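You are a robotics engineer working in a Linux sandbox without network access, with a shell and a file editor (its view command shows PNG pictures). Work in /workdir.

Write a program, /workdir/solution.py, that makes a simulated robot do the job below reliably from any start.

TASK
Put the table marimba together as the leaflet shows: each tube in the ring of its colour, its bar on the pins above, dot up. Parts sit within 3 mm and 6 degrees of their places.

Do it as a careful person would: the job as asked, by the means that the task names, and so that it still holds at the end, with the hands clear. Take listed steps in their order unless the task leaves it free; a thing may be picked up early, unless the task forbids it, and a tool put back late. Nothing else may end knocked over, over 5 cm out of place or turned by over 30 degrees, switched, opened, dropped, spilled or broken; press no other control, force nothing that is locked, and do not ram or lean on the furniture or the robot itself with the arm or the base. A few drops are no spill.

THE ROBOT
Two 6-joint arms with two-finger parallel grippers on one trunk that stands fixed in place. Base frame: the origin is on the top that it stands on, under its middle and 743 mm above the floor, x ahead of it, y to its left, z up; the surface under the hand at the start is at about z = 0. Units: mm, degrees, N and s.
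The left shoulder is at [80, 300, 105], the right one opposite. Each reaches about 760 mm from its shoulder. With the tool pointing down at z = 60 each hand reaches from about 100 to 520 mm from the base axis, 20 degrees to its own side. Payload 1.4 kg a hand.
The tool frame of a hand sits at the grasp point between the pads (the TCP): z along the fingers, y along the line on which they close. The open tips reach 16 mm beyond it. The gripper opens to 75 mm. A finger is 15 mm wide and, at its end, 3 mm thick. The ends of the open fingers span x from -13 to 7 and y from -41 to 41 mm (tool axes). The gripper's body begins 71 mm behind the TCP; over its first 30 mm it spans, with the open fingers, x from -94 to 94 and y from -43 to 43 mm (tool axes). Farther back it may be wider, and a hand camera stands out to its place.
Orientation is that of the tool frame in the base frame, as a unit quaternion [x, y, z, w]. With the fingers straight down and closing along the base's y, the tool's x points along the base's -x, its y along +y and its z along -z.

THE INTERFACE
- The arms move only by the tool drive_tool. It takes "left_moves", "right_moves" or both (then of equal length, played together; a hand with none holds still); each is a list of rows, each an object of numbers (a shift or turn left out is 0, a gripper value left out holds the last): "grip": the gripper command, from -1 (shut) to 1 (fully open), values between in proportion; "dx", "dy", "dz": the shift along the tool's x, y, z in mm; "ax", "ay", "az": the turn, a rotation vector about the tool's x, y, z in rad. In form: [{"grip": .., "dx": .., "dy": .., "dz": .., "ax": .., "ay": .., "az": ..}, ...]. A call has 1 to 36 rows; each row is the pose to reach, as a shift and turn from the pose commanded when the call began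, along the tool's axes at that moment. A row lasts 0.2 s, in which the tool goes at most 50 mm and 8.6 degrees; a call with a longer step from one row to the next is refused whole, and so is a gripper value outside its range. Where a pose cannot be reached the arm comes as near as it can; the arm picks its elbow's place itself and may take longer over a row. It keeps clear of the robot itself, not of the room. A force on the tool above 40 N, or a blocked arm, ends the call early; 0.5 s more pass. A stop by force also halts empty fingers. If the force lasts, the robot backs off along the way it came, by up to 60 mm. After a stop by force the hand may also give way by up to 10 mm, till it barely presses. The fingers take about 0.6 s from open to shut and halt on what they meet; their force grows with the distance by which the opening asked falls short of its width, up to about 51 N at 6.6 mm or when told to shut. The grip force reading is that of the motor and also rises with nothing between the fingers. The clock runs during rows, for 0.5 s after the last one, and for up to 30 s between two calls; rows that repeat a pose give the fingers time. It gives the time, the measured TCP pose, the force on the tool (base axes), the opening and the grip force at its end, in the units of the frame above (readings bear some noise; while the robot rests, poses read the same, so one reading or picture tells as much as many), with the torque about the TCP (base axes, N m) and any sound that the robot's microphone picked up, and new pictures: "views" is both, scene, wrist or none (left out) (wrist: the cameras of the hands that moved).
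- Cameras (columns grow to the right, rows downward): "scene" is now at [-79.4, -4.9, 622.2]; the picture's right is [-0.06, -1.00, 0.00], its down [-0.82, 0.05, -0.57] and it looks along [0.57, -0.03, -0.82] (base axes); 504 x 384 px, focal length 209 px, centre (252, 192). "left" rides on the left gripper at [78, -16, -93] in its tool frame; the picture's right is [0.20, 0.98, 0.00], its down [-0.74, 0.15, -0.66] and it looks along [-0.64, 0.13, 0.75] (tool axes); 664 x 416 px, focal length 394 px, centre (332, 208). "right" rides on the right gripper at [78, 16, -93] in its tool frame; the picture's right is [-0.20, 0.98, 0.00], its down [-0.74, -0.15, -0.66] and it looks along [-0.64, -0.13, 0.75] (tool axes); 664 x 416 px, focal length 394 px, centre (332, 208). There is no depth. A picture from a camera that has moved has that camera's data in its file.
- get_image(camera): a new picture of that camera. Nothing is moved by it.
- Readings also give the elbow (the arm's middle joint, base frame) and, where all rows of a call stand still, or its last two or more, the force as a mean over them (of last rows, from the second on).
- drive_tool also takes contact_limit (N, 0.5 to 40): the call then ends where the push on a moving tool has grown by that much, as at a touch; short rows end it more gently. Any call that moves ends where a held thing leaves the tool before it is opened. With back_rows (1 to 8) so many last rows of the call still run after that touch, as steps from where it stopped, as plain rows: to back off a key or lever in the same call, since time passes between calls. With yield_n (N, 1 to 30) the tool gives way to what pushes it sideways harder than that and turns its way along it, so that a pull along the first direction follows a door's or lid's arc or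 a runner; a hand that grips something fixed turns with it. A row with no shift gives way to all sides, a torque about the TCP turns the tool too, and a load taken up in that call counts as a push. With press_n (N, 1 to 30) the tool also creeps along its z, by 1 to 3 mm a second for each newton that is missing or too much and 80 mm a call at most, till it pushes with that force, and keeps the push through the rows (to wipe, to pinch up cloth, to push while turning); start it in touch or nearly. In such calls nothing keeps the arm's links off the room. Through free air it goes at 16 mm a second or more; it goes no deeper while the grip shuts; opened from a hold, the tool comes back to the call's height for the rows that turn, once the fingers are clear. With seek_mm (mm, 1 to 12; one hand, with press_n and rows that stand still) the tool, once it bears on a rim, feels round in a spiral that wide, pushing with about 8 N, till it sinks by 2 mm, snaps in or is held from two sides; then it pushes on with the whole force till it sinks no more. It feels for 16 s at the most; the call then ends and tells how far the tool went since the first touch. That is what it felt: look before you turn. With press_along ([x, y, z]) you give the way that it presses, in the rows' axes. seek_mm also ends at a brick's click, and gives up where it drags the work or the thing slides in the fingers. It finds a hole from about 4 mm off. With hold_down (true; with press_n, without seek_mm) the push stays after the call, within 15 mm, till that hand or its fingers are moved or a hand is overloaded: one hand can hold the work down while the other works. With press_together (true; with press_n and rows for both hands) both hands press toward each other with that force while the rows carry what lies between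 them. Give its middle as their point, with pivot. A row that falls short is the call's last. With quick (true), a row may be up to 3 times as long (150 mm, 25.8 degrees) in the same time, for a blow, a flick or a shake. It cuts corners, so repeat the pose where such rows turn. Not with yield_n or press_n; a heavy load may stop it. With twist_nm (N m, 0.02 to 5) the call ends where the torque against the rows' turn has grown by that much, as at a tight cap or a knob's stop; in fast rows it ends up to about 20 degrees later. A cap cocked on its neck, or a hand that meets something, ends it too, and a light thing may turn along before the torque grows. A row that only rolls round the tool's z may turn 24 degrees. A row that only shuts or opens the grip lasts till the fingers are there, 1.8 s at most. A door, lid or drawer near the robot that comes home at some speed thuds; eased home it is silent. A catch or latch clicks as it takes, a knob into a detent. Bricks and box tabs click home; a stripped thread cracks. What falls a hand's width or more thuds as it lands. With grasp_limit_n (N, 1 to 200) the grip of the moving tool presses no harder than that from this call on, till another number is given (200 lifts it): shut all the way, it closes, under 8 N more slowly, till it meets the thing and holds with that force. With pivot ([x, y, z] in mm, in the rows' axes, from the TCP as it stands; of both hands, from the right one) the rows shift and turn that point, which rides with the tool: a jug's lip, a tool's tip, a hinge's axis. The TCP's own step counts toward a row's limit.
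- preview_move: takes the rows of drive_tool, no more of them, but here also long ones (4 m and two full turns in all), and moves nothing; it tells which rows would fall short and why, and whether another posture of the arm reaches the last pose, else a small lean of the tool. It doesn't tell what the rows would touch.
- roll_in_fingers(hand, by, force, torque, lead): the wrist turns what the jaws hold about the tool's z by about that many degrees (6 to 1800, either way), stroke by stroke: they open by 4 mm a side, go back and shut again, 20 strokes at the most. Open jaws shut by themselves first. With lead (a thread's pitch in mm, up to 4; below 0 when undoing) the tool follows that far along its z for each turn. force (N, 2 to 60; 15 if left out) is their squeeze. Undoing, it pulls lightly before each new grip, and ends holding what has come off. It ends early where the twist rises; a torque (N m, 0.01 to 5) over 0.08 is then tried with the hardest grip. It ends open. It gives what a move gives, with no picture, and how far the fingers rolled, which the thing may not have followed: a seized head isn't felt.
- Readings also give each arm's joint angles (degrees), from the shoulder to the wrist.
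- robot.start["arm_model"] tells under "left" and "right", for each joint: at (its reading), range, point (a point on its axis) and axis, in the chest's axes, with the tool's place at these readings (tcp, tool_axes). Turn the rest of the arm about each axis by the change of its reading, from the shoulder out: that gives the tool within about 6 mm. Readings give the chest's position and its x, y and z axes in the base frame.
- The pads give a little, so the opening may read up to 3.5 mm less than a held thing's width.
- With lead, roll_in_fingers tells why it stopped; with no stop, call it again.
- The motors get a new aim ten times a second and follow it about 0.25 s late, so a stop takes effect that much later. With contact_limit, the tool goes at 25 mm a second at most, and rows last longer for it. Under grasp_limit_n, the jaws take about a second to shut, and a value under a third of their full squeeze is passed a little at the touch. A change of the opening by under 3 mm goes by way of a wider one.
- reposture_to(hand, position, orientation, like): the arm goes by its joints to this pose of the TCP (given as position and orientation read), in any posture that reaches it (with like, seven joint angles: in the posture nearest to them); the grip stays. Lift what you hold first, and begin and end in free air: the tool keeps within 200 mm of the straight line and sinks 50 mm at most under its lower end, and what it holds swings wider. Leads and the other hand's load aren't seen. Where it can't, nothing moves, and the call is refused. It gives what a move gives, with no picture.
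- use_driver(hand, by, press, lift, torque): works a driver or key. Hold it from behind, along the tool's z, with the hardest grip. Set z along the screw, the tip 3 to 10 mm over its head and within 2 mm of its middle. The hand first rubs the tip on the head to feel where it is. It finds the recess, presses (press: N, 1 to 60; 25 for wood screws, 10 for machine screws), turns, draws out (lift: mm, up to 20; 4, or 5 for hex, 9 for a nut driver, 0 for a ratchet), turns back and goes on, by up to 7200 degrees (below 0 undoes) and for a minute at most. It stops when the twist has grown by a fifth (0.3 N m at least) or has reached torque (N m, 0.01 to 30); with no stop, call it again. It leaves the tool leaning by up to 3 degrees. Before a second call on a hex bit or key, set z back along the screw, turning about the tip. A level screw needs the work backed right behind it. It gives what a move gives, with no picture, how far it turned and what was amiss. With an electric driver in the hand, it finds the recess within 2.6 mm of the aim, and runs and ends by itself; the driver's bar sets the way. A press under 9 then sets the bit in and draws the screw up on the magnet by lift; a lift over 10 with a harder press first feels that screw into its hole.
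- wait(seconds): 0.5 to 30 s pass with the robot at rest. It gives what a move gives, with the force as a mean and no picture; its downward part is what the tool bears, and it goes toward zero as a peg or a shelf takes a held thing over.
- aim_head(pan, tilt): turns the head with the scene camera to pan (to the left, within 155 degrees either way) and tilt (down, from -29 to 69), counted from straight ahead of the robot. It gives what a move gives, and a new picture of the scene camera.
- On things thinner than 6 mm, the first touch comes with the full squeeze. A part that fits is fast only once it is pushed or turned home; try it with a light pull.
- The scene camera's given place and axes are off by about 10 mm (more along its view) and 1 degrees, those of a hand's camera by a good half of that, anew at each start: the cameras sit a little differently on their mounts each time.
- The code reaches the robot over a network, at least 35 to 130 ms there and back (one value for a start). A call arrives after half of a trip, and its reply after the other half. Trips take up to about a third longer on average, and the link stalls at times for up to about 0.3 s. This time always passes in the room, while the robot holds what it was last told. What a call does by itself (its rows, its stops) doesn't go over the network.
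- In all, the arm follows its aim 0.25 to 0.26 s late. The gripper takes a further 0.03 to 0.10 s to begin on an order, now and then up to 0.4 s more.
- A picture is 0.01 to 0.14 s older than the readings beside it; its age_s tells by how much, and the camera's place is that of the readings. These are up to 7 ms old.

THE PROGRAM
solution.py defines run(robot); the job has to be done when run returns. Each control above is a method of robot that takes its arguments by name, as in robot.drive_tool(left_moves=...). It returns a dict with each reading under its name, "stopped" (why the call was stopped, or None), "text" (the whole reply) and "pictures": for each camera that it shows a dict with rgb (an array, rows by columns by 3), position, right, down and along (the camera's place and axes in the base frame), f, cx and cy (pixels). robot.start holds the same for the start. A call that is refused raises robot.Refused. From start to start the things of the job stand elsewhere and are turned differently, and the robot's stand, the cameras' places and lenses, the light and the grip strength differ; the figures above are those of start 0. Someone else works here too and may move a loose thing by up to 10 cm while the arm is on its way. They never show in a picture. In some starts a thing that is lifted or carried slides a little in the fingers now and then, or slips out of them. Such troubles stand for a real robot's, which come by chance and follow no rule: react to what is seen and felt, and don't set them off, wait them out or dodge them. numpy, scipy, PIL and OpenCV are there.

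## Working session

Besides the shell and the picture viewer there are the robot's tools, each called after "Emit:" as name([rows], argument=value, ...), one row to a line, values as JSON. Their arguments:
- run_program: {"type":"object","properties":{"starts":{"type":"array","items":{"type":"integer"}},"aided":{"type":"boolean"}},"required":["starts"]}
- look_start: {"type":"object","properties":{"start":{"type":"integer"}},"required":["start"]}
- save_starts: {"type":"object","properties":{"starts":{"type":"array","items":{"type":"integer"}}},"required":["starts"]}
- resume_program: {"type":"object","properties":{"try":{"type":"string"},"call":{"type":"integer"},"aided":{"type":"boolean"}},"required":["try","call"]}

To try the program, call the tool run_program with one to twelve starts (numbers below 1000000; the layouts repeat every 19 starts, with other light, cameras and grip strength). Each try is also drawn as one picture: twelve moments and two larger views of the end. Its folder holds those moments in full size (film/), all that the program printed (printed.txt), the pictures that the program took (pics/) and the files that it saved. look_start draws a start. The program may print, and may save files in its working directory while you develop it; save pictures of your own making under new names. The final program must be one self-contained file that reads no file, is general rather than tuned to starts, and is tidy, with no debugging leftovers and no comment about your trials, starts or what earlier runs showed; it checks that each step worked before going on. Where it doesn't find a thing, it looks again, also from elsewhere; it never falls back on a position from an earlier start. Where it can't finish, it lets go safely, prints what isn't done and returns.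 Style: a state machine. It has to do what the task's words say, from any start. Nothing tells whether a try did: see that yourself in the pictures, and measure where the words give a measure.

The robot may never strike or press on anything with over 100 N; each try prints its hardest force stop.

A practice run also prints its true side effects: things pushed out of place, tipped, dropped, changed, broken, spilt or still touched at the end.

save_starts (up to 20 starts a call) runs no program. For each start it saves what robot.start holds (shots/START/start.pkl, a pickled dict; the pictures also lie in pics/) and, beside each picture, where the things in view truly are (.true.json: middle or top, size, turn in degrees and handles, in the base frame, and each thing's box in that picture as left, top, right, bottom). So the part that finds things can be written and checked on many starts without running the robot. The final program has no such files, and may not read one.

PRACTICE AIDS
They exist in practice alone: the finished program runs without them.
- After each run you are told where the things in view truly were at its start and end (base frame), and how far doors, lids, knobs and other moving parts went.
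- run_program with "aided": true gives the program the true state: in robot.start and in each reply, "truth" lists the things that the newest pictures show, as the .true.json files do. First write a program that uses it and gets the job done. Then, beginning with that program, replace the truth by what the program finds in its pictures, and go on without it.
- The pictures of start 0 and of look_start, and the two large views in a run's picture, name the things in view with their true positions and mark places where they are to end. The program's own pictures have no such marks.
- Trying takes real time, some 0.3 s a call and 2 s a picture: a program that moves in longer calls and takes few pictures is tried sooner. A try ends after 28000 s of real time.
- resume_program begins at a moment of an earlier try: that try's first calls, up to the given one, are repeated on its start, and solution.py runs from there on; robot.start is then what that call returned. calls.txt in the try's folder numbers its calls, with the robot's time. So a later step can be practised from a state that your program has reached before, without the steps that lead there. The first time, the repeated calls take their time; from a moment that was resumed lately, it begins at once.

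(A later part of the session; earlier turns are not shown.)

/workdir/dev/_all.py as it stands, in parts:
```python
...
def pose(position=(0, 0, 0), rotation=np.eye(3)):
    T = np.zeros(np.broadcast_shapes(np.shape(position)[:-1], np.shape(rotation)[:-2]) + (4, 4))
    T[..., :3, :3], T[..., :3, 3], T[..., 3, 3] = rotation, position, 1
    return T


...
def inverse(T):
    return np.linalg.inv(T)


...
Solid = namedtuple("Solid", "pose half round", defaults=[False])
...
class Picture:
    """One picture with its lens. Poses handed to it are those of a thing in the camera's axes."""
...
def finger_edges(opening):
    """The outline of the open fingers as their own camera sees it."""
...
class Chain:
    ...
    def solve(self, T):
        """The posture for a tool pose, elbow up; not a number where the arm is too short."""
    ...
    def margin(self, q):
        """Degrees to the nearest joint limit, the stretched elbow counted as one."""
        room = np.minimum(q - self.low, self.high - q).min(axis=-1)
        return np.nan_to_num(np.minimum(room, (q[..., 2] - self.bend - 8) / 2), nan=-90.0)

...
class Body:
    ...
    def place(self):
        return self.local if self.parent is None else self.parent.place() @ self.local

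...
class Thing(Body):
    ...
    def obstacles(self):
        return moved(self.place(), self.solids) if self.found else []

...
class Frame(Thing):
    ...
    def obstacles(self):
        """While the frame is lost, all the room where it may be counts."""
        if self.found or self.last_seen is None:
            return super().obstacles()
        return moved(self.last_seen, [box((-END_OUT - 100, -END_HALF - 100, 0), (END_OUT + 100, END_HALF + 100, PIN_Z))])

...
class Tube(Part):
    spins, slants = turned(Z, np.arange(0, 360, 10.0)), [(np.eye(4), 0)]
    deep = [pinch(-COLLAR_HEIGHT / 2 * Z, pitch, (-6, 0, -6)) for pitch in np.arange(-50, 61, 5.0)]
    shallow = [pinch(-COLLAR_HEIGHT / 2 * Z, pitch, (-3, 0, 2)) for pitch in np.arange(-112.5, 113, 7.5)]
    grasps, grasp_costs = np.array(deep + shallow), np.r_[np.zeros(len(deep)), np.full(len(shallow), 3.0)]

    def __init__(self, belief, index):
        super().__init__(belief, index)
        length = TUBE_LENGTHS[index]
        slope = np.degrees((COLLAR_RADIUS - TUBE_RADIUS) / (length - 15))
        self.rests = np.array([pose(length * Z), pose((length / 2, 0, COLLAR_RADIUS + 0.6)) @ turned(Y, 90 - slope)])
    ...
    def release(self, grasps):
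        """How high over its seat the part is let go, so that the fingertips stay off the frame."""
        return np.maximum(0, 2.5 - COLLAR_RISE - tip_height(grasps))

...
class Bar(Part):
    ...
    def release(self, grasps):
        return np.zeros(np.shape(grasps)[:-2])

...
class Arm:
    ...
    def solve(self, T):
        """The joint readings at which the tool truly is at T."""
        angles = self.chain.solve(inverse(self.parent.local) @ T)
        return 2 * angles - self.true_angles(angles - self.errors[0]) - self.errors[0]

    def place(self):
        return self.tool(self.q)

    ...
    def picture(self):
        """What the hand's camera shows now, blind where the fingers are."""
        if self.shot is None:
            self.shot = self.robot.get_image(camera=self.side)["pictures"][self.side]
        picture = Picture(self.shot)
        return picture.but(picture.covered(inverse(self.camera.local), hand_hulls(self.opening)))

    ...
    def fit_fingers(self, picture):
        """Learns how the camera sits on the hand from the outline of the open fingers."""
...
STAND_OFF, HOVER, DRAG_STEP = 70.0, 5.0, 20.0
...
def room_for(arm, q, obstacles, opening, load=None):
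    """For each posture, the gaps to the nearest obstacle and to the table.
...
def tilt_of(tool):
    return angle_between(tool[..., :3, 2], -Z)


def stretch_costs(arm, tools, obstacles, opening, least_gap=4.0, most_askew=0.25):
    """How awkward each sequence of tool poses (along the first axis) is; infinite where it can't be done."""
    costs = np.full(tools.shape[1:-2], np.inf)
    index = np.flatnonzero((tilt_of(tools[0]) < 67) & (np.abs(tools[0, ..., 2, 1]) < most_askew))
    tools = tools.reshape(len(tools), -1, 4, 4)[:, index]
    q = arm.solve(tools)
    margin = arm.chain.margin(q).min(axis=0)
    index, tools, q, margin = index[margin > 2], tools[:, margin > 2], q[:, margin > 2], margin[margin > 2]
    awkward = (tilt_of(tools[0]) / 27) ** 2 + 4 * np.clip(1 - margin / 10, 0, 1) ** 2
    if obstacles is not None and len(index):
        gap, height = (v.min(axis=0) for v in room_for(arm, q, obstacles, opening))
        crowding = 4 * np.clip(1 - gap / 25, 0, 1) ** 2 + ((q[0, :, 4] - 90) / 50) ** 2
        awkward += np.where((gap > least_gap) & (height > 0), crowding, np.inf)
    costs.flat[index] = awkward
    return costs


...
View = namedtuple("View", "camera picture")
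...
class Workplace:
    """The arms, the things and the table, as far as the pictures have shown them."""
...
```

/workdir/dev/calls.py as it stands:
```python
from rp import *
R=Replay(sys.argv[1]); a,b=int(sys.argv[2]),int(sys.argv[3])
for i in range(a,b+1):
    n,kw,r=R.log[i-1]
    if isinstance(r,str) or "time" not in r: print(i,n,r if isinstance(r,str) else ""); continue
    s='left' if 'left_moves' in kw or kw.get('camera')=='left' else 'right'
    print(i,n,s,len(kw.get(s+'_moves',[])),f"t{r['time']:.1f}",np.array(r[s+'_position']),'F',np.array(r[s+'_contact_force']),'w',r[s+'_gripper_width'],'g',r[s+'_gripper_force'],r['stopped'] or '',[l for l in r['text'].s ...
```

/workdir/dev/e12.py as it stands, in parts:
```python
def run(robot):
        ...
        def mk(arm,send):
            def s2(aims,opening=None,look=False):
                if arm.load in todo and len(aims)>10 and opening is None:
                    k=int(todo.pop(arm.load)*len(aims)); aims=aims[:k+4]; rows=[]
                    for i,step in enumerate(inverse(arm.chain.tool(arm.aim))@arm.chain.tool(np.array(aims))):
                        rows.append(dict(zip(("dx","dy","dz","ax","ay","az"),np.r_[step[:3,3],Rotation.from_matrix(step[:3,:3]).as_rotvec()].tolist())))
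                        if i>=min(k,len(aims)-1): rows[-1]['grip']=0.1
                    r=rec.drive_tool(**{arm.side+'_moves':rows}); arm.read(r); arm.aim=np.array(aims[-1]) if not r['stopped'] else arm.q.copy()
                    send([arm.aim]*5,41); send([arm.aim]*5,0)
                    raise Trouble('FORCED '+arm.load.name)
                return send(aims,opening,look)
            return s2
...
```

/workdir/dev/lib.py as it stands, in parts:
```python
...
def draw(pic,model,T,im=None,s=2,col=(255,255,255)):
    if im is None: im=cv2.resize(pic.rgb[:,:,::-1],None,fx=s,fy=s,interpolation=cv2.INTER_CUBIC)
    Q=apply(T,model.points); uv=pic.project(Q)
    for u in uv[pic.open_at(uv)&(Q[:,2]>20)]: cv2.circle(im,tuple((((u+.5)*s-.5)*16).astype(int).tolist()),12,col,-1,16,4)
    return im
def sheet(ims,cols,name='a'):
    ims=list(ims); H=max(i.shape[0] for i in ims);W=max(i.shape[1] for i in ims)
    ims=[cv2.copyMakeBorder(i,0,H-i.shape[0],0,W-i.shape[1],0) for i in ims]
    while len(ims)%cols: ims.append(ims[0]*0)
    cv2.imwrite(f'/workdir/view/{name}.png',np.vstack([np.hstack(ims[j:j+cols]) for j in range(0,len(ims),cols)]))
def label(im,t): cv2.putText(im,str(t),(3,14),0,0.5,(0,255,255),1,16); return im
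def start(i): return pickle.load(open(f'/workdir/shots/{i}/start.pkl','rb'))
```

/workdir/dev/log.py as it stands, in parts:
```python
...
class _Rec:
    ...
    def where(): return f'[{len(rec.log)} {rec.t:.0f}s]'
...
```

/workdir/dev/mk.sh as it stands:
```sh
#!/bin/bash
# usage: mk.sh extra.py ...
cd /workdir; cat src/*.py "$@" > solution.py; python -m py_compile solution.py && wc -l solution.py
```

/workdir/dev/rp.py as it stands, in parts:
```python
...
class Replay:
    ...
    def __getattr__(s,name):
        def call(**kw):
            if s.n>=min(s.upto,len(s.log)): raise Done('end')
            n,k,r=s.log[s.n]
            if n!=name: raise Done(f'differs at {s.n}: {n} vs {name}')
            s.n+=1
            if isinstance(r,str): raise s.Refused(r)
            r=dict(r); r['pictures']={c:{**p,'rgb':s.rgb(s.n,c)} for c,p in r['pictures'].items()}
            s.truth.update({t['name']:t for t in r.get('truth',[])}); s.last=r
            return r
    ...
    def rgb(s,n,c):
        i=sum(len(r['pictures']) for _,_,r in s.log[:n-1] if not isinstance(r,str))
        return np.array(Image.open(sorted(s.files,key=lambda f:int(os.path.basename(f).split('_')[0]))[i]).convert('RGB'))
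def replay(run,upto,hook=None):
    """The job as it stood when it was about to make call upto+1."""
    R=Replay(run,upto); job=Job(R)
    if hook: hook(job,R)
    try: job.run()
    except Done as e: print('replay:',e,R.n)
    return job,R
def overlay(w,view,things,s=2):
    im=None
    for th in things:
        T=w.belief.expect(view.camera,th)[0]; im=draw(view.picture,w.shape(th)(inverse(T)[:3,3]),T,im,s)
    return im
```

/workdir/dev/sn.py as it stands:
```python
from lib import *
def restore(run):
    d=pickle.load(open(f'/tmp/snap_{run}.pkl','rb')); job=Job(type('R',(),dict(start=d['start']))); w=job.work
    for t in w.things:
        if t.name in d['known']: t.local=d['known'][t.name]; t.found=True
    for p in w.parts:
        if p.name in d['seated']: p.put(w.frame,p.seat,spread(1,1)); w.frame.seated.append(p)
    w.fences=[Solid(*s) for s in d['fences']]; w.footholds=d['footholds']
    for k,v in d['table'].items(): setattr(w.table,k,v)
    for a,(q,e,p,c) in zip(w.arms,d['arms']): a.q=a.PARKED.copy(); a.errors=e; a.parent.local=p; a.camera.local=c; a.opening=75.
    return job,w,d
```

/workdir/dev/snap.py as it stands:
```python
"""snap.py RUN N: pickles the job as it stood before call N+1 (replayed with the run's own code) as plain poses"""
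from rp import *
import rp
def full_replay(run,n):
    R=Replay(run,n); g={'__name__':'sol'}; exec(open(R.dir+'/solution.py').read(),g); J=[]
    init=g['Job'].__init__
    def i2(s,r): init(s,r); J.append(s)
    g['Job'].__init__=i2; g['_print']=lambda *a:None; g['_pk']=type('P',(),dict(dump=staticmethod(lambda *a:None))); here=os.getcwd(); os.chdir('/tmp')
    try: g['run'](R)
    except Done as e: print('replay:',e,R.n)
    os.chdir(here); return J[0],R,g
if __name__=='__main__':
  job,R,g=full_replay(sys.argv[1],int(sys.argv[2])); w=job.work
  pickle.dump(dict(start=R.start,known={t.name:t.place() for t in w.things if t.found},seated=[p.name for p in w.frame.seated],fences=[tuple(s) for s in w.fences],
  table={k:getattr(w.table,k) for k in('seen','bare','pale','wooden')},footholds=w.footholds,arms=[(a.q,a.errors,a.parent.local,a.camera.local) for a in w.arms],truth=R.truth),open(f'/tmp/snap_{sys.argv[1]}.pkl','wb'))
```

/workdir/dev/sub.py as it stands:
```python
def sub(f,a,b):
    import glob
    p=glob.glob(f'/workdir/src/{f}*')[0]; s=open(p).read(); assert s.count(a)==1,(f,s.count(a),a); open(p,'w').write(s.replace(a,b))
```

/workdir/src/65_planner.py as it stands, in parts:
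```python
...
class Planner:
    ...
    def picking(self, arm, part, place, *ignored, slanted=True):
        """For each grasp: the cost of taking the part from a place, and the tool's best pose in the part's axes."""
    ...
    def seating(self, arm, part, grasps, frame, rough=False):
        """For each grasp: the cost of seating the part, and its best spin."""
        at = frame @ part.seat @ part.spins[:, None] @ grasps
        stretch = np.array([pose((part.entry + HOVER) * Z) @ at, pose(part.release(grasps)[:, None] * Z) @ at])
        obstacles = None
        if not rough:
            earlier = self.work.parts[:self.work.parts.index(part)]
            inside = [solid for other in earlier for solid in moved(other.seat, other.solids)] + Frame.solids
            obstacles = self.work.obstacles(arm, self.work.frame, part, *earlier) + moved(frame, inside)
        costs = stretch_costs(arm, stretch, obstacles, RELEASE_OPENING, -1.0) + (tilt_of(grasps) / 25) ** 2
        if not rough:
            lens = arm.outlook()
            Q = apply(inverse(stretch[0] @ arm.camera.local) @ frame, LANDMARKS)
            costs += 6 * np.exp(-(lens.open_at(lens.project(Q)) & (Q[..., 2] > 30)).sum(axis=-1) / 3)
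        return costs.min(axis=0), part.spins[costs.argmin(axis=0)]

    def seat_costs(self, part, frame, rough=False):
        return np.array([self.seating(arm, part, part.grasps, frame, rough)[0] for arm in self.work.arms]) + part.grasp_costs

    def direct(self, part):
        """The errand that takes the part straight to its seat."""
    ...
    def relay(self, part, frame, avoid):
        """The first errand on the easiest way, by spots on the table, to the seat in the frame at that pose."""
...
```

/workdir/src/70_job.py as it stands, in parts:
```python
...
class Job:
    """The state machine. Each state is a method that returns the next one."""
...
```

```bash
cd /workdir/dev; python calls.py 037_start36 28 52; grep 'fetch red tube' ../runs/037_start*/trace.txt; cat > t4.py <<'EOF'
from rp import *
ims=[]
for run,n in (('037_start36',37),('037_start36',52),('037_start17',63)):
    job,R=replay(run,n); w=job.work; arm=job.errand.arm
    k=n
    while arm.side not in R.log[k-1][2]['pictures']: k-=1
    shot={**R.log[k-1][2]['pictures'][arm.side],'rgb':R.rgb(k,arm.side)}
    view=View(arm.camera,Picture(shot)); print(run,k,job.errand.grasp.round(1),arm.q)
    ims.append(overlay(w,view,[w.frame,w.parts[0]],1))
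sheet(ims,3)
EOF
python t4.py
```

```text
28 drive_tool left 5 t126.2 [728.  462.3  66. ] F [-2.4  0.   0.6] w 32.4 g 57.1  
29 drive_tool left 5 t127.9 [726.9 461.7  91. ] F [ 0.  -0.5 -1. ] w 32.4 g 57.0  
30 drive_tool left 20 t133.2 [456.7 288.  253.3] F [0.8 1.  0.6] w 32.0 g 57.3  
31 drive_tool left 12 t136.9 [214.9 179.6 255.4] F [0.  0.9 0.9] w 32.0 g 57.2  
32 drive_tool left 12 t140.8 [457.4 284.8 251.3] F [-1.9 -1.4 -1. ] w 32.0 g 57.4  
33 drive_tool left 6 t143.1 [460.4 284.9 197.4] F [1.1 1.3 0.1] w 32.0 g 56.7  
34 drive_tool left 4 t144.5 [457.7 283.2 198.8] F [-0.2  0.1 -0.9] w 32.0 g 56.7  
35 drive_tool left 4 t146.0 [459.3 284.6 200.7] F [-1.  -0.6 -0.7] w 32.0 g 57.0  
36 get_image 
37 drive_tool left 4 t148.1 [460.  285.2 199.4] F [-0.2  0.4  0. ] w 32.0 g 56.9  
38 drive_tool left 4 t149.5 [457.2 284.6 198.1] F [-1.  -0.2 -0.2] w 32.0 g 56.6  
39 drive_tool left 4 t151.0 [458.6 285.2 196.5] F [-0.3 -1.5 -0.5] w 32.0 g 57.1  
40 drive_tool left 4 t152.4 [459.1 285.8 198.6] F [ 0.8  0.1 -1. ] w 32.0 g 56.9  
41 drive_tool left 4 t153.9 [459.7 286.  199.2] F [ 1.5  0.9 -0.4] w 32.0 g 57.3  
42 drive_tool left 5 t155.6 [458.5 285.7 184.5] F [-0.4  0.5  0.3] w 32.0 g 57.2  
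43 drive_tool left 6 t157.4 [458.5 284.8 155.9] F [-0.5  1.1  6.5] w 32.0 g 57.4  
44 drive_tool left 5 t159.1 [458.5 284.7 156. ] F [-0.7  3.   5.3] w 32.0 g 57.1  
45 drive_tool left 11 t161.9 [457.8 283.  242.2] F [-0.8 -0.9 -1.3] w 32.0 g 56.7  
46 get_image 
47 drive_tool left 30 t172.1 [150.9 -32.8  56.3] F [ 0.2 -0.3  0.2] w 32.0 g 57.3  
48 drive_tool left 4 t174.0 [150.2 -32.4  31. ] F [0.  0.3 0.3] w 32.0 g 56.9  
49 drive_tool left 4 t175.5 [149.5 -31.9  25.9] F [-0.2 -0.6  0.8] w 32.0 g 57.3  
50 drive_tool left 5 t177.3 [149.  -31.5  24.8] F [0.1 0.7 2.3] w 46.5 g 0.1  
51 drive_tool left 4 t178.8 [153.8 -29.7  35. ] F [ 0.7  0.1 -1.3] w 46.5 g 0.1  
52 drive_tool left 5 t180.4 [169.4 -29.3  74.7] F [ 0.1  0.3 -0.3] w 46.5 g 0.2  
../runs/037_start12/trace.txt:[22 113s] fetch red tube left cost 5.2 pitch 20 seat
../runs/037_start17/trace.txt:[49 290s] fetch red tube left cost 61.3 pitch 54 seat
../runs/037_start17/trace.txt:[75 358s] fetch red tube left cost 7.5 pitch 25 seat
../runs/037_start36/trace.txt:[21 108s] fetch red tube left cost 62.0 pitch 66 seat
../runs/037_start36/trace.txt:[59 210s] fetch red tube right cost 25.0 pitch 83 spot [ 204. -141.]
../runs/037_start36/trace.txt:[77 267s] fetch red tube right cost 14.9 pitch 50 spot [230. -50.]
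../runs/037_start36/trace.txt:[92 316s] fetch red tube left cost 7.5 pitch 25 seat
../runs/037_start8/trace.txt:[95 400s] fetch red tube left cost 5.3 pitch 20 seat
replay: end 37
037_start36 36 [[ -0.4  -0.2   0.9  -4.5]
 [ -0.1   1.    0.2  -0.8]
 [ -0.9  -0.   -0.4 -41.5]
 [  0.    0.    0.    1. ]] [-18.21  17.5   82.69  68.19  21.5  -75.3 ]
seat: the red tube is stuck
set_down: the red tube is not where it was
replay: end 52
037_start36 52 [[ -0.4  -0.2   0.9  -4.5]
 [ -0.1   1.    0.2  -0.8]
 [ -0.9  -0.   -0.4 -41.5]
 [  0.    0.    0.    1. ]] [56.39 32.38 82.18 78.69 69.89 55.2 ]
seat: the frame is not where it was
replay: end 63
037_start17 63 [[ -0.6  -0.2   0.8 -10.4]
 [ -0.1   1.    0.1  -1.8]
 [ -0.8  -0.   -0.6 -70.9]
 [  0.    0.    0.    1. ]] [ -4.75  -9.21 118.19  19.2   70.52 -10.5 ]
```

View /workdir/view/a.png

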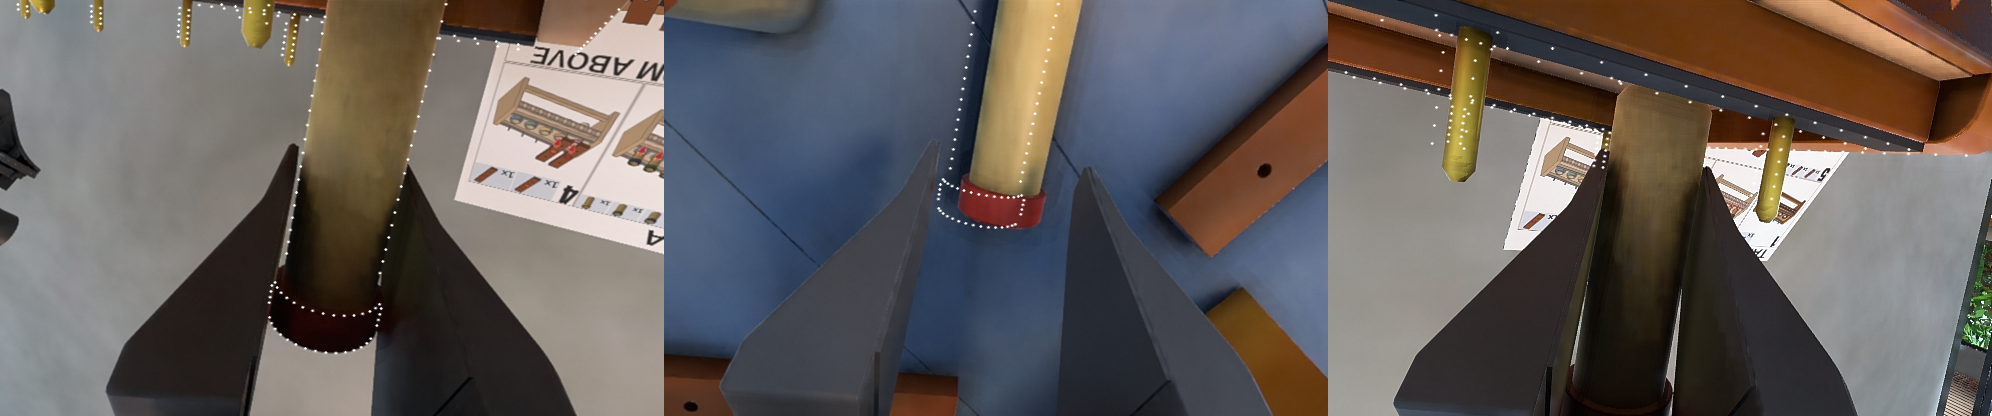

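```bash
cd /workdir/dev; cat > t4.py <<'EOF'
from rp import *
for run,n in (('037_start36',21),('037_start17',49)):
    job,R=replay(run,n); w=job.work; P=job.planner; part=w.parts[0]; a=w.arms[0]
    print(part.place()[:3,3], P.picking(a,part,part.place())[0].round()[:23], P.seat_costs(part,w.frame.place())[0].round()[:23])
    print(P.picking(a,part,part.place())[0].round()[23:], P.relay(part,w.frame.place(),[]).cost)
    for g in (18,19,20,21,22):
      tools=part.place()@part.spins@part.grasps[g]; out=[]
      for nm,T in (('at',tools),('back',tools@pose(-STAND_OFF*Z)),('up',pose(30*Z)@tools)):
        q=a.solve(T); m=a.chain.margin(q); k=np.argsort(-m)[:2]; ok=m>-5
        gp,h=room_for(a,q[k],w.obstacles(a,part),50.); out.append((nm,k,m[k].round(),gp.round()))
      print(g,*out)
    print([ (inverse(s.pose if hasattr(s,'pose') else s[0])@part.place())[:3,3].round() for s in w.fences], w.fences)
EOF
python t4.py; cat ../src/37_table.py
```

```text
replay: end 21
[730.14 465.11 106.  ] [inf inf inf inf inf inf inf inf inf inf inf inf inf inf inf inf inf inf inf inf inf inf inf] [inf inf inf 10.  8.  8. inf inf inf inf inf inf inf inf  9.  7.  8.  9. 10. 11. 14. 18. 20.]
[inf inf inf inf inf inf inf inf inf inf inf inf inf inf inf inf inf inf inf inf inf inf inf inf inf inf inf inf inf inf inf] inf
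18 ('at', array([0, 1]), array([-90., -90.]), array([nan, nan])) ('back', array([0, 1]), array([-90., -90.]), array([nan, nan])) ('up', array([0, 1]), array([-90., -90.]), array([nan, nan]))
19 ('at', array([0, 1]), array([-90., -90.]), array([nan, nan])) ('back', array([0, 1]), array([-90., -90.]), array([nan, nan])) ('up', array([0, 1]), array([-90., -90.]), array([nan, nan]))
20 ('at', array([0, 1]), array([-90., -90.]), array([nan, nan])) ('back', array([1, 2]), array([2., 1.]), array([42., 42.])) ('up', array([0, 1]), array([-90., -90.]), array([nan, nan]))
21 ('at', array([0, 1]), array([-90., -90.]), array([nan, nan])) ('back', array([1, 2]), array([15., 15.]), array([42., 42.])) ('up', array([0, 1]), array([-90., -90.]), array([nan, nan]))
22 ('at', array([1, 2]), array([5., 4.]), array([42., 42.])) ('back', array([1, 2]), array([22., 22.]), array([42., 42.])) ('up', array([0, 1]), array([-90., -90.]), array([nan, nan]))
[array([-678.,  495., -644.]), array([-204.,   60.,  -84.])] [Solid(pose=array([[   0.71,    0.71,    0.  ,  859.13],
       [  -0.71,    0.71,    0.  , -364.16],
       [   0.  ,    0.  ,    1.  ,  750.  ],
       [   0.  ,    0.  ,    0.  ,    1.  ]]), half=array([ 255., 3000.,  750.]), round=False), Solid(pose=array([[  0.71,   0.66,   0.26, 857.55],
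       [ -0.62,   0.75,  -0.22, 274.8 ],
       [ -0.34,   0.  ,   0.94, 115.39],
       [  0.  ,   0.  ,   0.  ,   1.  ]]), half=array([ 69., 230., 155.]), round=False)]
replay: end 49
[731.22 467.05 106.05] [inf inf inf inf inf inf inf inf inf inf inf inf inf inf inf inf inf inf inf inf inf inf inf] [inf inf inf 10.  8.  7. inf inf inf inf inf inf inf inf  9.  7.  8.  9. 10. 11. 14. 18. 20.]
[inf inf inf inf inf inf inf inf inf inf inf inf inf inf inf inf inf inf inf inf inf inf inf inf inf inf inf inf inf inf inf] inf
18 ('at', array([0, 1]), array([-90., -90.]), array([nan, nan])) ('back', array([0, 1]), array([-90., -90.]), array([nan, nan])) ('up', array([0, 1]), array([-90., -90.]), array([nan, nan]))
19 ('at', array([0, 1]), array([-90., -90.]), array([nan, nan])) ('back', array([0, 1]), array([-90., -90.]), array([nan, nan])) ('up', array([0, 1]), array([-90., -90.]), array([nan, nan]))
20 ('at', array([0, 1]), array([-90., -90.]), array([nan, nan])) ('back', array([1, 2]), array([3., 3.]), array([42., 42.])) ('up', array([0, 1]), array([-90., -90.]), array([nan, nan]))
21 ('at', array([0, 1]), array([-90., -90.]), array([nan, nan])) ('back', array([1, 2]), array([15., 15.]), array([42., 42.])) ('up', array([0, 1]), array([-90., -90.]), array([nan, nan]))
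22 ('at', array([1, 2]), array([6., 6.]), array([42., 42.])) ('back', array([1, 2]), array([22., 22.]), array([42., 42.])) ('up', array([0, 1]), array([-90., -90.]), array([nan, nan]))
[array([-678.,  482., -644.]), array([-205.,   62.,  -85.])] [Solid(pose=array([[   0.71,    0.71,    0.  ,  869.74],
       [  -0.71,    0.71,    0.  , -353.55],
       [   0.  ,    0.  ,    1.  ,  750.  ],
       [   0.  ,    0.  ,    0.  ,    1.  ]]), half=array([ 255., 3000.,  750.]), round=False), Solid(pose=array([[  0.71,   0.66,   0.26, 857.55],
       [ -0.62,   0.75,  -0.22, 274.8 ],
       [ -0.34,   0.  ,   0.94, 115.39],
       [  0.  ,   0.  ,   0.  ,   1.  ]]), half=array([ 69., 230., 155.]), round=False)]


class Table:
    """What the scene camera shows of the table top, as maps on a grid."""

    STEP = 10.0
    GRID = np.stack(np.meshgrid(np.arange(-300, 1050, STEP), np.arange(-1000, 1000, STEP), 0, indexing="ij"), -1)[:, :, 0]

    def __init__(self):
        self.seen, self.bare, self.pale, self.wooden = np.zeros((4,) + self.GRID.shape[:2], bool)

    def read(self, picture, camera):
        colours = cv2.GaussianBlur(tints(picture.rgb), (0, 0), 0.6)
        Q = apply(inverse(camera), self.GRID)
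        uv = picture.project(Q).astype(np.float32)
        seen = picture.open_at(uv) & (Q[..., 2] > 100)
        colours = cv2.remap(colours, uv, None, cv2.INTER_LINEAR)[seen]
        blue, bright = colours[:, 1] - colours[:, 0], colours[:, 2]
        usual = np.median(np.r_[blue[blue > 0.12], 0.35])
        self.seen |= seen
        self.bare[seen] = (blue > 0.3 * usual) & (colours[:, 1] > 0.02) & (bright > 3.9)
        self.pale[seen] = (blue < 0.3 * usual) & (blue > -0.45) & (bright > 4.4)
        self.wooden[seen] = blue < -0.25

    def at(self, values, points):
        index = np.round((points[..., :2] - self.GRID[0, 0, :2]) / self.STEP).astype(int)
        index = np.clip(index, 0, np.array(values.shape) - 1)
        return values[index[..., 0], index[..., 1]]

    def room(self, blocked):
        """Each cell's distance from the nearest blocked patch; single cells don't count."""
        patches = cv2.morphologyEx(blocked.astype(np.uint8), cv2.MORPH_OPEN, np.ones((2, 2), np.uint8))
        return cv2.distanceTransform(1 - patches, cv2.DIST_L2, 5) * self.STEP

    def within(self, points):
        """The cells inside the convex hull of the points."""
        index = np.round((points[:, 1::-1] - self.GRID[0, 0, 1::-1]) / self.STEP).astype(np.int32)
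        return cv2.fillConvexPoly(np.zeros(self.seen.shape, np.uint8), cv2.convexHull(index), 1) > 0

    def top(self, footholds):
        """The cells that count as table top: all between the footholds, and the bare patches that reach in there."""
        inner = self.within(footholds)
        _, patches = cv2.connectedComponents((self.room(~self.bare) > 25).astype(np.uint8))
        own = np.isin(patches, patches[inner & (patches > 0)])
        foreign = self.room(self.room(self.bare | ~self.seen) > 45) < 75
        return self.within(np.r_[self.GRID[own], footholds]) & ~foreign | inner

    def border(self, yaws, depths, length):
        """The stretch where bare table gives way to something pale: its pose (x into that) and seen length."""
        across, best = np.arange(-1100, 1101, self.STEP), (None, 0.0)
        grid = np.stack(np.meshgrid(depths, across, 0, indexing="ij"), -1)[:, :, 0]
        for yaw in yaws:
            bare, pale = ([self.at(values, apply(turned(Z, yaw), grid + side * d * X)) for d in (7, 25)]
                          for values, side in ((self.bare, -1), (self.pale, 1)))
            behind = self.at(self.bare, apply(turned(Z, yaw), grid + 25 * X))
            step = (0.5 * (bare[0] & pale[0]) + 0.5 * (bare[1] & pale[1]) - behind).astype(np.float32)
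            sums = cv2.blur(step, (int(length / self.STEP), 1), borderType=cv2.BORDER_CONSTANT) * length
            i = np.unravel_index(sums.argmax(), sums.shape)
            if sums[i] > best[1]:
                ties = across[sums[i[0]] > sums[i] - 12]
                best = (turned(Z, yaw) @ pose((depths[i[0]], ties.mean(), 0)), sums[i], np.ptp(ties))
        return best

    def fences(self):
        """Solids for the wall and for the leaflet that leans before it, or None if they don't show."""
        wall, length, *_ = self.border(np.arange(-90, 91, 3.0), np.arange(300, 1050, self.STEP), 1400)
        if length < 300:
            return None
        depth = -inverse(wall)[0, 3]
        leaflet, length, *doubt = self.border(yaw_of(wall) + np.arange(-20, 21, 2.0),
                                              np.arange(depth - 400, depth - 180, self.STEP), LEAFLET_WIDTH)
        if length < 80:
            return None
        half = (LEAFLET_WIDTH + doubt[0]) / 2 + 10
        return (moved(wall, [box((-10, -3000, 0), (500, 3000, 1500))])
                + moved(leaflet @ turned(Y, 20), [box((-8, -half, -10), (130, half, 300))]))
```

```bash
cd /workdir/dev; cat > ed.py <<'EOF'
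from sub import *
sub('47','np.arange(-50, 61, 5.0)]','np.arange(-50, 66, 5.0)]')
sub('55','(tilt_of(tools[0]) < 67)','(tilt_of(tools[0]) < 69)')
sub('65','''-1.0) + (tilt_of(grasps) / 25) ** 2
''','''-1.0) + (tilt_of(grasps) / 25) ** 2
        costs = np.where(part.release(grasps) < 12, costs, np.inf)
''')
EOF
python ed.py; cat > t4.py <<'EOF'
from rp import *
import lib
print(Tube.release(None,Tube.grasps).round())
from sn import *
import snap
for run,n in (('037_start36',21),('037_start17',49)):
    job,R,g=snap.full_replay(run,n); w0=job.work
    job=Job(type('R',(),dict(start=R.start))); w=job.work; P=job.planner
    for t,t0 in zip(w.things,w0.things): t.local=t0.local; t.found=t0.found
    w.fences=[Solid(*s) for s in w0.fences]; w.footholds=w0.footholds
    for k in('seen','bare','pale','wooden'): setattr(w.table,k,getattr(w0.table,k))
    for a,a0 in zip(w.arms,w0.arms): a.q=a.PARKED.copy(); a.errors=a0.errors; a.parent.local=a0.parent.local
    part=w.parts[0]; a=w.arms[0]
    print(P.picking(a,part,part.place())[0].round(), P.direct(part).cost, P.relay(part,w.frame.place(),[]).cost)
EOF
python t4.py
```

```text
[11. 12. 13. 14. 16. 17. 17. 18. 19. 19. 19. 20. 21. 22. 22. 22. 23. 23. 22. 22. 21. 20. 19. 18. 10. 11. 11. 11. 11. 11. 10.  9.  8.  8.  9. 10. 11. 11. 11. 11. 12. 13. 14. 14. 14. 14. 14. 13. 12.
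 10.  9.  7.  5.  3.  1.]
replay: end 21
[inf inf inf inf inf inf inf inf inf inf inf inf inf inf inf inf inf inf inf inf inf inf inf  6. inf inf inf inf inf inf inf inf inf inf inf inf inf inf inf inf inf inf inf inf inf inf inf inf  6.
 inf inf inf inf inf inf] 33.01745849717535 25.217012748679952
replay: end 49
[inf inf inf inf inf inf inf inf inf inf inf inf inf inf inf inf inf inf inf inf inf inf inf  6. inf inf inf inf inf inf inf inf inf inf inf inf inf inf inf inf inf inf inf inf inf inf inf inf  6.
 inf inf inf inf inf inf] 33.01146769908649 25.20579471039646
```

```bash
cd /workdir/dev; sed -i 's/part.release(grasps) < 12, costs/part.release(grasps) < 26, costs/' ../src/65_planner.py; python t4.py | tail -6; cd ..; dev/mk.sh dev/log.py dev/e12.py
```

```text
replay: end 21
[inf inf inf inf inf inf inf inf inf inf inf inf inf inf inf inf inf inf inf inf inf inf inf  6. inf inf inf inf inf inf inf inf inf inf inf inf inf inf inf inf inf inf inf inf inf inf inf inf  6.
 inf inf inf inf inf inf] 27.951683986895226 19.790222480656347
replay: end 49
[inf inf inf inf inf inf inf inf inf inf inf inf inf inf inf inf inf inf inf inf inf inf inf  6. inf inf inf inf inf inf inf inf inf inf inf inf inf inf inf inf inf inf inf inf inf inf inf inf  6.
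 inf inf inf inf inf inf] 27.916927463507008 19.814726442746004
2509 solution.py
```

Emit:
run_program(starts=[21,26,33,55,24,29], aided=true)

```text
start 21: the program ran to its end; ended at 196 s after 45 calls; force stops 0; side effects: none; picture: runs/038_start21/film.png
truly, at the start (base frame, mm): marimba frame middle [336.0, -14.0, 81.0], turned -89.0 degrees; red-collared tube middle [205.0, 0.0, 53.0], turned -118.0 degrees; red-dotted bar middle [117.0, -102.0, 8.0], turned -20.0 degrees; orange-collared tube middle [252.0, -574.0, 47.0], turned -155.0 degrees; orange-dotted bar middle [393.0, 202.0, 8.0], turned 94.0 degrees; yellow-collared tube middle [367.0, 266.0, 40.0], turned 55.0 degrees; yellow-dotted bar middle [344.0, -408.0, 8.0], turned 14.0 degrees; green-collared tube middle [196.0, 261.0, 35.0], turned 130.0 degrees; green-dotted bar middle [482.0, -271.0, 8.0], turned -131.0 degrees; blue-dotted bar middle [323.0, 469.0, 8.0], turned 50.0 degrees; leaflet middle [632.0, 389.0, 133.0], turned -90.0 degrees; beeswax tin lid middle [660.0, -240.0, 27.0], turned -90.0 degrees; beeswax tin middle [660.0, -240.0, 15.0], turned -90.0 degrees; marimba mallet middle [640.0, -420.0, 11.0], turned -86.0 degrees; marimba mallet middle [640.0, -470.0, 11.0], turned -95.0 degrees
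truly, at the end (base frame, mm): marimba frame middle [435.0, -16.0, 81.0], turned -92.0 degrees; red-collared tube middle [205.0, 0.0, 53.0], turned -118.0 degrees; red-dotted bar middle [117.0, -102.0, 8.0], turned -20.0 degrees; orange-collared tube middle [252.0, -574.0, 47.0], turned -155.0 degrees; orange-dotted bar middle [393.0, 202.0, 8.0], turned 94.0 degrees; yellow-dotted bar middle [344.0, -408.0, 8.0], turned 14.0 degrees; green-collared tube middle [196.0, 261.0, 35.0], turned 130.0 degrees; green-dotted bar middle [482.0, -271.0, 8.0], turned -131.0 degrees; blue-collared tube middle [256.0, -439.0, 31.0], turned 123.0 degrees
[21 107s] search: the frame is not where it was
Traceback (most recent call last):
  File "solution.py", line 2505, in run
    try: job.run()
         ~~~~~~~^^
  File "solution.py", line 2028, in run
    state = state()
  File "solution.py", line 2443, in g
    try: return f(job)
                ~^^^^^
  File "solution.py", line 2257, in fetch
    arm.set_opening(0)
    ~~~~~~~~~~~~~~~^^^
  File "solution.py", line 1380, in set_opening
    self.send([self.aim] * 5, opening, grasp_limit_n=squeeze)
    ~~~~~~~~~^^^^^^^^^^^^^^^^^^^^^^^^^^^^^^^^^^^^^^^^^^^^^^^^
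TypeError: run.<locals>.mk.<locals>.s2() got an unexpected keyword argument 'grasp_limit_n'

start 26: the program ran to its end; ended at 173 s after 35 calls; force stops 0; side effects: none; picture: runs/038_start26/film.png
truly, at the start (base frame, mm): marimba frame middle [306.0, 0.0, 81.0], turned 104.0 degrees; red-collared tube middle [468.0, 258.0, 53.0], turned 166.0 degrees; red-dotted bar middle [498.0, -1.0, 8.0], turned -171.0 degrees; orange-dotted bar middle [302.0, 238.0, 8.0], turned -90.0 degrees; yellow-collared tube middle [482.0, 376.0, 40.0], turned -102.0 degrees; yellow-dotted bar middle [423.0, -359.0, 8.0], turned -75.0 degrees; green-dotted bar middle [77.0, -161.0, 8.0], turned 86.0 degrees; blue-collared tube middle [278.0, -257.0, 31.0], turned 34.0 degrees; blue-dotted bar middle [310.0, 353.0, 8.0], turned 80.0 degrees; leaflet middle [663.0, 294.0, 133.0], turned -86.0 degrees; beeswax tin lid middle [660.0, -240.0, 27.0], turned -90.0 degrees; beeswax tin middle [660.0, -240.0, 15.0], turned -90.0 degrees; marimba mallet middle [640.0, -420.0, 11.0], turned -86.0 degrees; marimba mallet middle [640.0, -470.0, 11.0], turned -95.0 degrees
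truly, at the end (base frame, mm): marimba frame middle [306.0, 0.0, 81.0], turned 104.0 degrees; red-collared tube middle [468.0, 258.0, 53.0], turned 166.0 degrees; red-dotted bar middle [498.0, -1.0, 8.0], turned -171.0 degrees; orange-collared tube middle [332.0, -507.0, 47.0], turned 173.0 degrees; orange-dotted bar middle [302.0, 238.0, 8.0], turned -90.0 degrees; yellow-collared tube middle [482.0, 376.0, 40.0], turned -102.0 degrees; yellow-dotted bar middle [423.0, -359.0, 8.0], turned -75.0 degrees; green-dotted bar middle [77.0, -161.0, 8.0], turned 86.0 degrees; blue-collared tube middle [278.0, -257.0, 31.0], turned 34.0 degrees; leaflet middle [663.0, 294.0, 133.0], turned -86.0 degrees
Traceback (most recent call last):
  File "solution.py", line 2505, in run
    try: job.run()
         ~~~~~~~^^
  File "solution.py", line 2028, in run
    state = state()
  File "solution.py", line 2443, in g
    try: return f(job)
                ~^^^^^
  File "solution.py", line 2257, in fetch
    arm.set_opening(0)
    ~~~~~~~~~~~~~~~^^^
  File "solution.py", line 1380, in set_opening
    self.send([self.aim] * 5, opening, grasp_limit_n=squeeze)
    ~~~~~~~~~^^^^^^^^^^^^^^^^^^^^^^^^^^^^^^^^^^^^^^^^^^^^^^^^
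TypeError: run.<locals>.mk.<locals>.s2() got an unexpected keyword argument 'grasp_limit_n'

start 33: the program ran to its end; ended at 142 s after 30 calls; force stops 0; side effects: none; picture: runs/038_start33/film.png
truly, at the start (base frame, mm): marimba frame middle [450.0, -81.0, 81.0], turned 176.0 degrees; red-dotted bar middle [247.0, -302.0, 8.0], turned 102.0 degrees; orange-collared tube middle [413.0, -404.0, 47.0], turned -155.0 degrees; orange-dotted bar middle [154.0, 173.0, 8.0], turned 17.0 degrees; yellow-collared tube middle [359.0, 458.0, 40.0], turned -138.0 degrees; yellow-dotted bar middle [171.0, -121.0, 8.0], turned -148.0 degrees; green-collared tube middle [192.0, 307.0, 35.0], turned -160.0 degrees; green-dotted bar middle [519.0, -250.0, 8.0], turned 107.0 degrees; blue-dotted bar middle [321.0, 324.0, 8.0], turned 95.0 degrees; leaflet middle [576.0, 350.0, 133.0], turned -92.0 degrees; beeswax tin lid middle [660.0, -240.0, 27.0], turned -90.0 degrees; beeswax tin middle [660.0, -240.0, 15.0], turned -90.0 degrees; marimba mallet middle [640.0, -420.0, 11.0], turned -86.0 degrees
truly, at the end (base frame, mm): marimba frame middle [450.0, -81.0, 81.0], turned 176.0 degrees; red-collared tube middle [280.0, 440.0, 53.0], turned 118.0 degrees; red-dotted bar middle [247.0, -302.0, 8.0], turned 102.0 degrees; orange-collared tube middle [413.0, -404.0, 47.0], turned -155.0 degrees; orange-dotted bar middle [154.0, 173.0, 8.0], turned 17.0 degrees; yellow-collared tube middle [359.0, 458.0, 40.0], turned -138.0 degrees; yellow-dotted bar middle [171.0, -121.0, 8.0], turned -148.0 degrees; green-collared tube middle [192.0, 307.0, 35.0], turned -160.0 degrees; green-dotted bar middle [519.0, -250.0, 8.0], turned 107.0 degrees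; blue-collared tube middle [201.0, -447.0, 31.0], turned 132.0 degrees; blue-dotted bar middle [321.0, 324.0, 8.0], turned 95.0 degrees
Traceback (most recent call last):
  File "solution.py", line 2505, in run
    try: job.run()
         ~~~~~~~^^
  File "solution.py", line 2028, in run
    state = state()
  File "solution.py", line 2443, in g
    try: return f(job)
                ~^^^^^
  File "solution.py", line 2257, in fetch
    arm.set_opening(0)
    ~~~~~~~~~~~~~~~^^^
  File "solution.py", line 1380, in set_opening
    self.send([self.aim] * 5, opening, grasp_limit_n=squeeze)
    ~~~~~~~~~^^^^^^^^^^^^^^^^^^^^^^^^^^^^^^^^^^^^^^^^^^^^^^^^
TypeError: run.<locals>.mk.<locals>.s2() got an unexpected keyword argument 'grasp_limit_n'

start 55: the program ran to its end; ended at 364 s after 66 calls; force stops 0; side effects: none; picture: runs/038_start55/film.png
truly, at the start (base frame, mm): marimba frame middle [391.0, 192.0, 81.0], turned -127.0 degrees; red-collared tube middle [728.0, 461.0, 53.0], turned 108.0 degrees; red-dotted bar middle [117.0, 120.0, 8.0], turned 55.0 degrees; orange-collared tube middle [121.0, -121.0, 47.0], turned -32.0 degrees; orange-dotted bar middle [528.0, 370.0, 8.0], turned -129.0 degrees; yellow-collared tube middle [534.0, 508.0, 40.0], turned -49.0 degrees; yellow-dotted bar middle [315.0, -115.0, 8.0], turned 179.0 degrees; green-collared tube middle [342.0, 411.0, 35.0], turned 74.0 degrees; green-dotted bar middle [233.0, 322.0, 8.0], turned -40.0 degrees; blue-collared tube middle [-91.0, -60.0, 31.0], turned 111.0 degrees; blue-dotted bar middle [428.0, 563.0, 8.0], turned 2.0 degrees; beeswax tin lid middle [438.0, -212.0, 27.0], turned -135.0 degrees; beeswax tin middle [438.0, -212.0, 15.0], turned -135.0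 degrees; marimba mallet middle [297.0, -326.0, 11.0], turned -131.0 degrees; marimba mallet middle [262.0, -361.0, 11.0], turned -140.0 degrees
truly, at the end (base frame, mm): marimba frame middle [391.0, 192.0, 81.0], turned -127.0 degrees; red-collared tube middle [728.0, 461.0, 53.0], turned 108.0 degrees; red-dotted bar middle [117.0, 120.0, 8.0], turned 55.0 degrees; orange-collared tube middle [121.0, -121.0, 47.0], turned -32.0 degrees; orange-dotted bar middle [528.0, 370.0, 8.0], turned -129.0 degrees; yellow-dotted bar middle [315.0, -115.0, 8.0], turned 179.0 degrees; green-collared tube middle [342.0, 411.0, 35.0], turned 74.0 degrees; green-dotted bar middle [233.0, 322.0, 8.0], turned -40.0 degrees; blue-collared tube middle [-91.0, -60.0, 31.0], turned 111.0 degrees; blue-dotted bar middle [428.0, 563.0, 8.0], turned 2.0 degrees; leaflet middle [832.0, 265.0, 133.0], turned -132.0 degrees; marimba mallet middle [262.0, -361.0, 11.0], turned -140.0 degrees; marimba mallet middle [297.0, -326.0, 11.0], turned -131.0 degrees; beeswax tin lid middle [438.0, -212.0, 27.0], turned -135.0 degrees; beeswax tin middle [438.0, -212.0, 15.0], turned -135.0 degrees
[1 6s] The right camera does not show its fingers well.
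Traceback (most recent call last):
  File "solution.py", line 2505, in run
    try: job.run()
         ~~~~~~~^^
  File "solution.py", line 2028, in run
    state = state()
  File "solution.py", line 2443, in g
    try: return f(job)
                ~^^^^^
  File "solution.py", line 2257, in fetch
    arm.set_opening(0)
    ~~~~~~~~~~~~~~~^^^
  File "solution.py", line 1380, in set_opening
    self.send([self.aim] * 5, opening, grasp_limit_n=squeeze)
    ~~~~~~~~~^^^^^^^^^^^^^^^^^^^^^^^^^^^^^^^^^^^^^^^^^^^^^^^^
TypeError: run.<locals>.mk.<locals>.s2() got an unexpected keyword argument 'grasp_limit_n'

start 24: the program ran to its end; ended at 150 s after 31 calls; force stops 0; side effects: none; picture: runs/038_start24/film.png
truly, at the start (base frame, mm): marimba frame middle [294.0, 183.0, 81.0], turned -91.0 degrees; red-collared tube middle [426.0, 381.0, 53.0], turned -103.0 degrees; red-dotted bar middle [482.0, -89.0, 8.0], turned 125.0 degrees; orange-collared tube middle [245.0, -70.0, 47.0], turned -93.0 degrees; orange-dotted bar middle [417.0, 708.0, 8.0], turned -104.0 degrees; yellow-collared tube middle [362.0, 409.0, 40.0], turned -53.0 degrees; yellow-dotted bar middle [203.0, -226.0, 8.0], turned 106.0 degrees; green-collared tube middle [576.0, 237.0, 35.0], turned 164.0 degrees; green-dotted bar middle [503.0, 102.0, 8.0], turned -160.0 degrees; blue-collared tube middle [426.0, -272.0, 31.0], turned -71.0 degrees; blue-dotted bar middle [335.0, 494.0, 8.0], turned -110.0 degrees; marimba mallet middle [640.0, -270.0, 11.0], turned -95.0 degrees; marimba mallet middle [640.0, -220.0, 11.0], turned -86.0 degrees; beeswax tin lid middle [660.0, -40.0, 27.0], turned -90.0 degrees; beeswax tin middle [660.0, -40.0, 15.0], turned -90.0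 degrees
truly, at the end (base frame, mm): marimba frame middle [294.0, 183.0, 81.0], turned -91.0 degrees; red-collared tube middle [426.0, 381.0, 53.0], turned -103.0 degrees; red-dotted bar middle [482.0, -89.0, 8.0], turned 125.0 degrees; orange-collared tube middle [245.0, -70.0, 47.0], turned -93.0 degrees; orange-dotted bar middle [417.0, 708.0, 8.0], turned -104.0 degrees; yellow-collared tube middle [362.0, 409.0, 40.0], turned -53.0 degrees; yellow-dotted bar middle [203.0, -226.0, 8.0], turned 106.0 degrees; green-collared tube middle [576.0, 237.0, 35.0], turned 164.0 degrees; green-dotted bar middle [503.0, 102.0, 8.0], turned -160.0 degrees; blue-collared tube middle [426.0, -272.0, 31.0], turned -71.0 degrees; blue-dotted bar middle [335.0, 494.0, 8.0], turned -110.0 degrees; leaflet middle [682.0, 544.0, 133.0], turned -83.0 degrees
Traceback (most recent call last):
  File "solution.py", line 2505, in run
    try: job.run()
         ~~~~~~~^^
  File "solution.py", line 2028, in run
    state = state()
  File "solution.py", line 2443, in g
    try: return f(job)
                ~^^^^^
  File "solution.py", line 2257, in fetch
    arm.set_opening(0)
    ~~~~~~~~~~~~~~~^^^
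  File "solution.py", line 1380, in set_opening
    self.send([self.aim] * 5, opening, grasp_limit_n=squeeze)
    ~~~~~~~~~^^^^^^^^^^^^^^^^^^^^^^^^^^^^^^^^^^^^^^^^^^^^^^^^
TypeError: run.<locals>.mk.<locals>.s2() got an unexpected keyword argument 'grasp_limit_n'

start 29: the program ran to its end; ended at 180 s after 37 calls; force stops 0; side effects: none; picture: runs/038_start29/film.png
truly, at the start (base frame, mm): marimba frame middle [333.0, 160.0, 81.0], turned -177.0 degrees; red-collared tube middle [481.0, 545.0, 53.0], turned -132.0 degrees; red-dotted bar middle [155.0, -138.0, 8.0], turned 36.0 degrees; orange-collared tube middle [481.0, -146.0, 47.0], turned -9.0 degrees; orange-dotted bar middle [311.0, 513.0, 8.0], turned 139.0 degrees; yellow-collared tube middle [354.0, 663.0, 40.0], turned 108.0 degrees; yellow-dotted bar middle [413.0, -350.0, 8.0], turned 90.0 degrees; green-dotted bar middle [160.0, 24.0, 8.0], turned 84.0 degrees; blue-collared tube middle [400.0, -59.0, 31.0], turned -169.0 degrees; blue-dotted bar middle [371.0, 354.0, 8.0], turned -134.0 degrees; marimba mallet middle [640.0, -270.0, 11.0], turned -95.0 degrees; marimba mallet middle [640.0, -220.0, 11.0], turned -86.0 degrees; beeswax tin lid middle [660.0, -40.0, 27.0], turned -90.0 degrees; beeswax tin middle [660.0, -40.0, 15.0], turned -90.0 degrees
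truly, at the end (base frame, mm): marimba frame middle [333.0, 160.0, 81.0], turned -177.0 degrees; red-collared tube middle [481.0, 545.0, 53.0], turned -132.0 degrees; red-dotted bar middle [155.0, -138.0, 8.0], turned 36.0 degrees; orange-dotted bar middle [311.0, 513.0, 8.0], turned 139.0 degrees; yellow-collared tube middle [354.0, 663.0, 40.0], turned 108.0 degrees; green-collared tube middle [158.0, 440.0, 35.0], turned -68.0 degrees; green-dotted bar middle [160.0, 24.0, 8.0], turned 84.0 degrees; blue-collared tube middle [400.0, -59.0, 31.0], turned -169.0 degrees; blue-dotted bar middle [371.0, 354.0, 8.0], turned -134.0 degrees
Traceback (most recent call last):
  File "solution.py", line 2505, in run
    try: job.run()
         ~~~~~~~^^
  File "solution.py", line 2028, in run
    state = state()
  File "solution.py", line 2443, in g
    try: return f(job)
                ~^^^^^
  File "solution.py", line 2257, in fetch
    arm.set_opening(0)
    ~~~~~~~~~~~~~~~^^^
  File "solution.py", line 1380, in set_opening
    self.send([self.aim] * 5, opening, grasp_limit_n=squeeze)
    ~~~~~~~~~^^^^^^^^^^^^^^^^^^^^^^^^^^^^^^^^^^^^^^^^^^^^^^^^
TypeError: run.<locals>.mk.<locals>.s2() got an unexpected keyword argument 'grasp_limit_n'
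```

```bash
cd /workdir; sed -i 's/def s2(aims,opening=None,look=False):/def s2(aims,opening=None,look=False,**o):/; s/return send(aims,opening,look)/return send(aims,opening,look,**o)/' dev/e12.py; dev/mk.sh dev/log.py dev/e12.py; cd dev; cat > t4.py <<'EOF'
from lib import *
ims=[]
for i in range(59):
    st=start(i); w=Workplace(type('R',(),dict(start=st))); out=[]
    for a in w.arms:
        fits=[]; rf=Picture.refine
        def r2(s,*x,**k): f=rf(s,*x,**k); fits.append(f); return f
        Picture.refine=r2; p=a.picture(); ok=a.fit_fingers(p); Picture.refine=rf; f=fits[-1]; out.append('%.2f'%f.quality)
        if f.quality<0.88: ims.append(label(draw(p,finger_edges(a.opening),f.pose,None,1),f'{i} {a.side} {f.quality:.2f}'))
    print(i,*out,end=' | ')
sheet(ims,3)
EOF
python t4.py
```

```text
2509 solution.py
0 0.95 0.99 | 1 0.99 0.97 | 2 0.98 0.97 | 3 0.99 0.93 | 4 0.96 0.99 | 5 0.99 0.95 | 6 0.97 0.98 | 7 0.95 0.99 | 8 1.00 0.99 | 9 0.97 0.98 | 10 1.00 0.96 | 11 0.99 1.00 | 12 0.99 0.94 | 13 0.97 0.97 | 14 0.98 0.90 | 15 1.00 0.91 | 16 0.99 0.98 | 17 0.99 0.97 | 18 0.98 1.00 | 19 0.99 0.96 | 20 0.96 0.96 | 21 0.98 0.99 | 22 0.98 0.99 | 23 0.97 0.97 | 24 0.93 0.95 | 25 0.97 0.96 | 26 0.98 0.95 | 27 1.00 0.98 | 28 0.97 1.00 | 29 0.96 0.95 | 30 1.00 0.99 | 31 0.98 0.94 | 32 1.00 0.99 | 33 0.97 0.95 | 34 0.99 0.96 | 35 0.99 0.91 | 36 0.99 0.96 | 37 0.95 0.97 | 38 0.97 0.95 | 39 0.96 0.99 | 40 0.98 0.98 | 41 0.99 0.98 | 42 0.98 0.96 | 43 0.97 0.96 | 44 0.97 0.99 | 45 1.00 0.99 | 46 0.97 0.95 | 47 0.98 0.98 | 48 0.99 0.90 | 49 0.98 0.99 | 50 1.00 0.97 | 51 0.97 0.98 | 52 0.97 0.97 | 53 0.96 0.98 | 54 0.95 0.95 | 55 0.99 0.46 | 56 0.96 0.98 | 57 0.97 0.93 | 58 0.98 0.97 | 
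```

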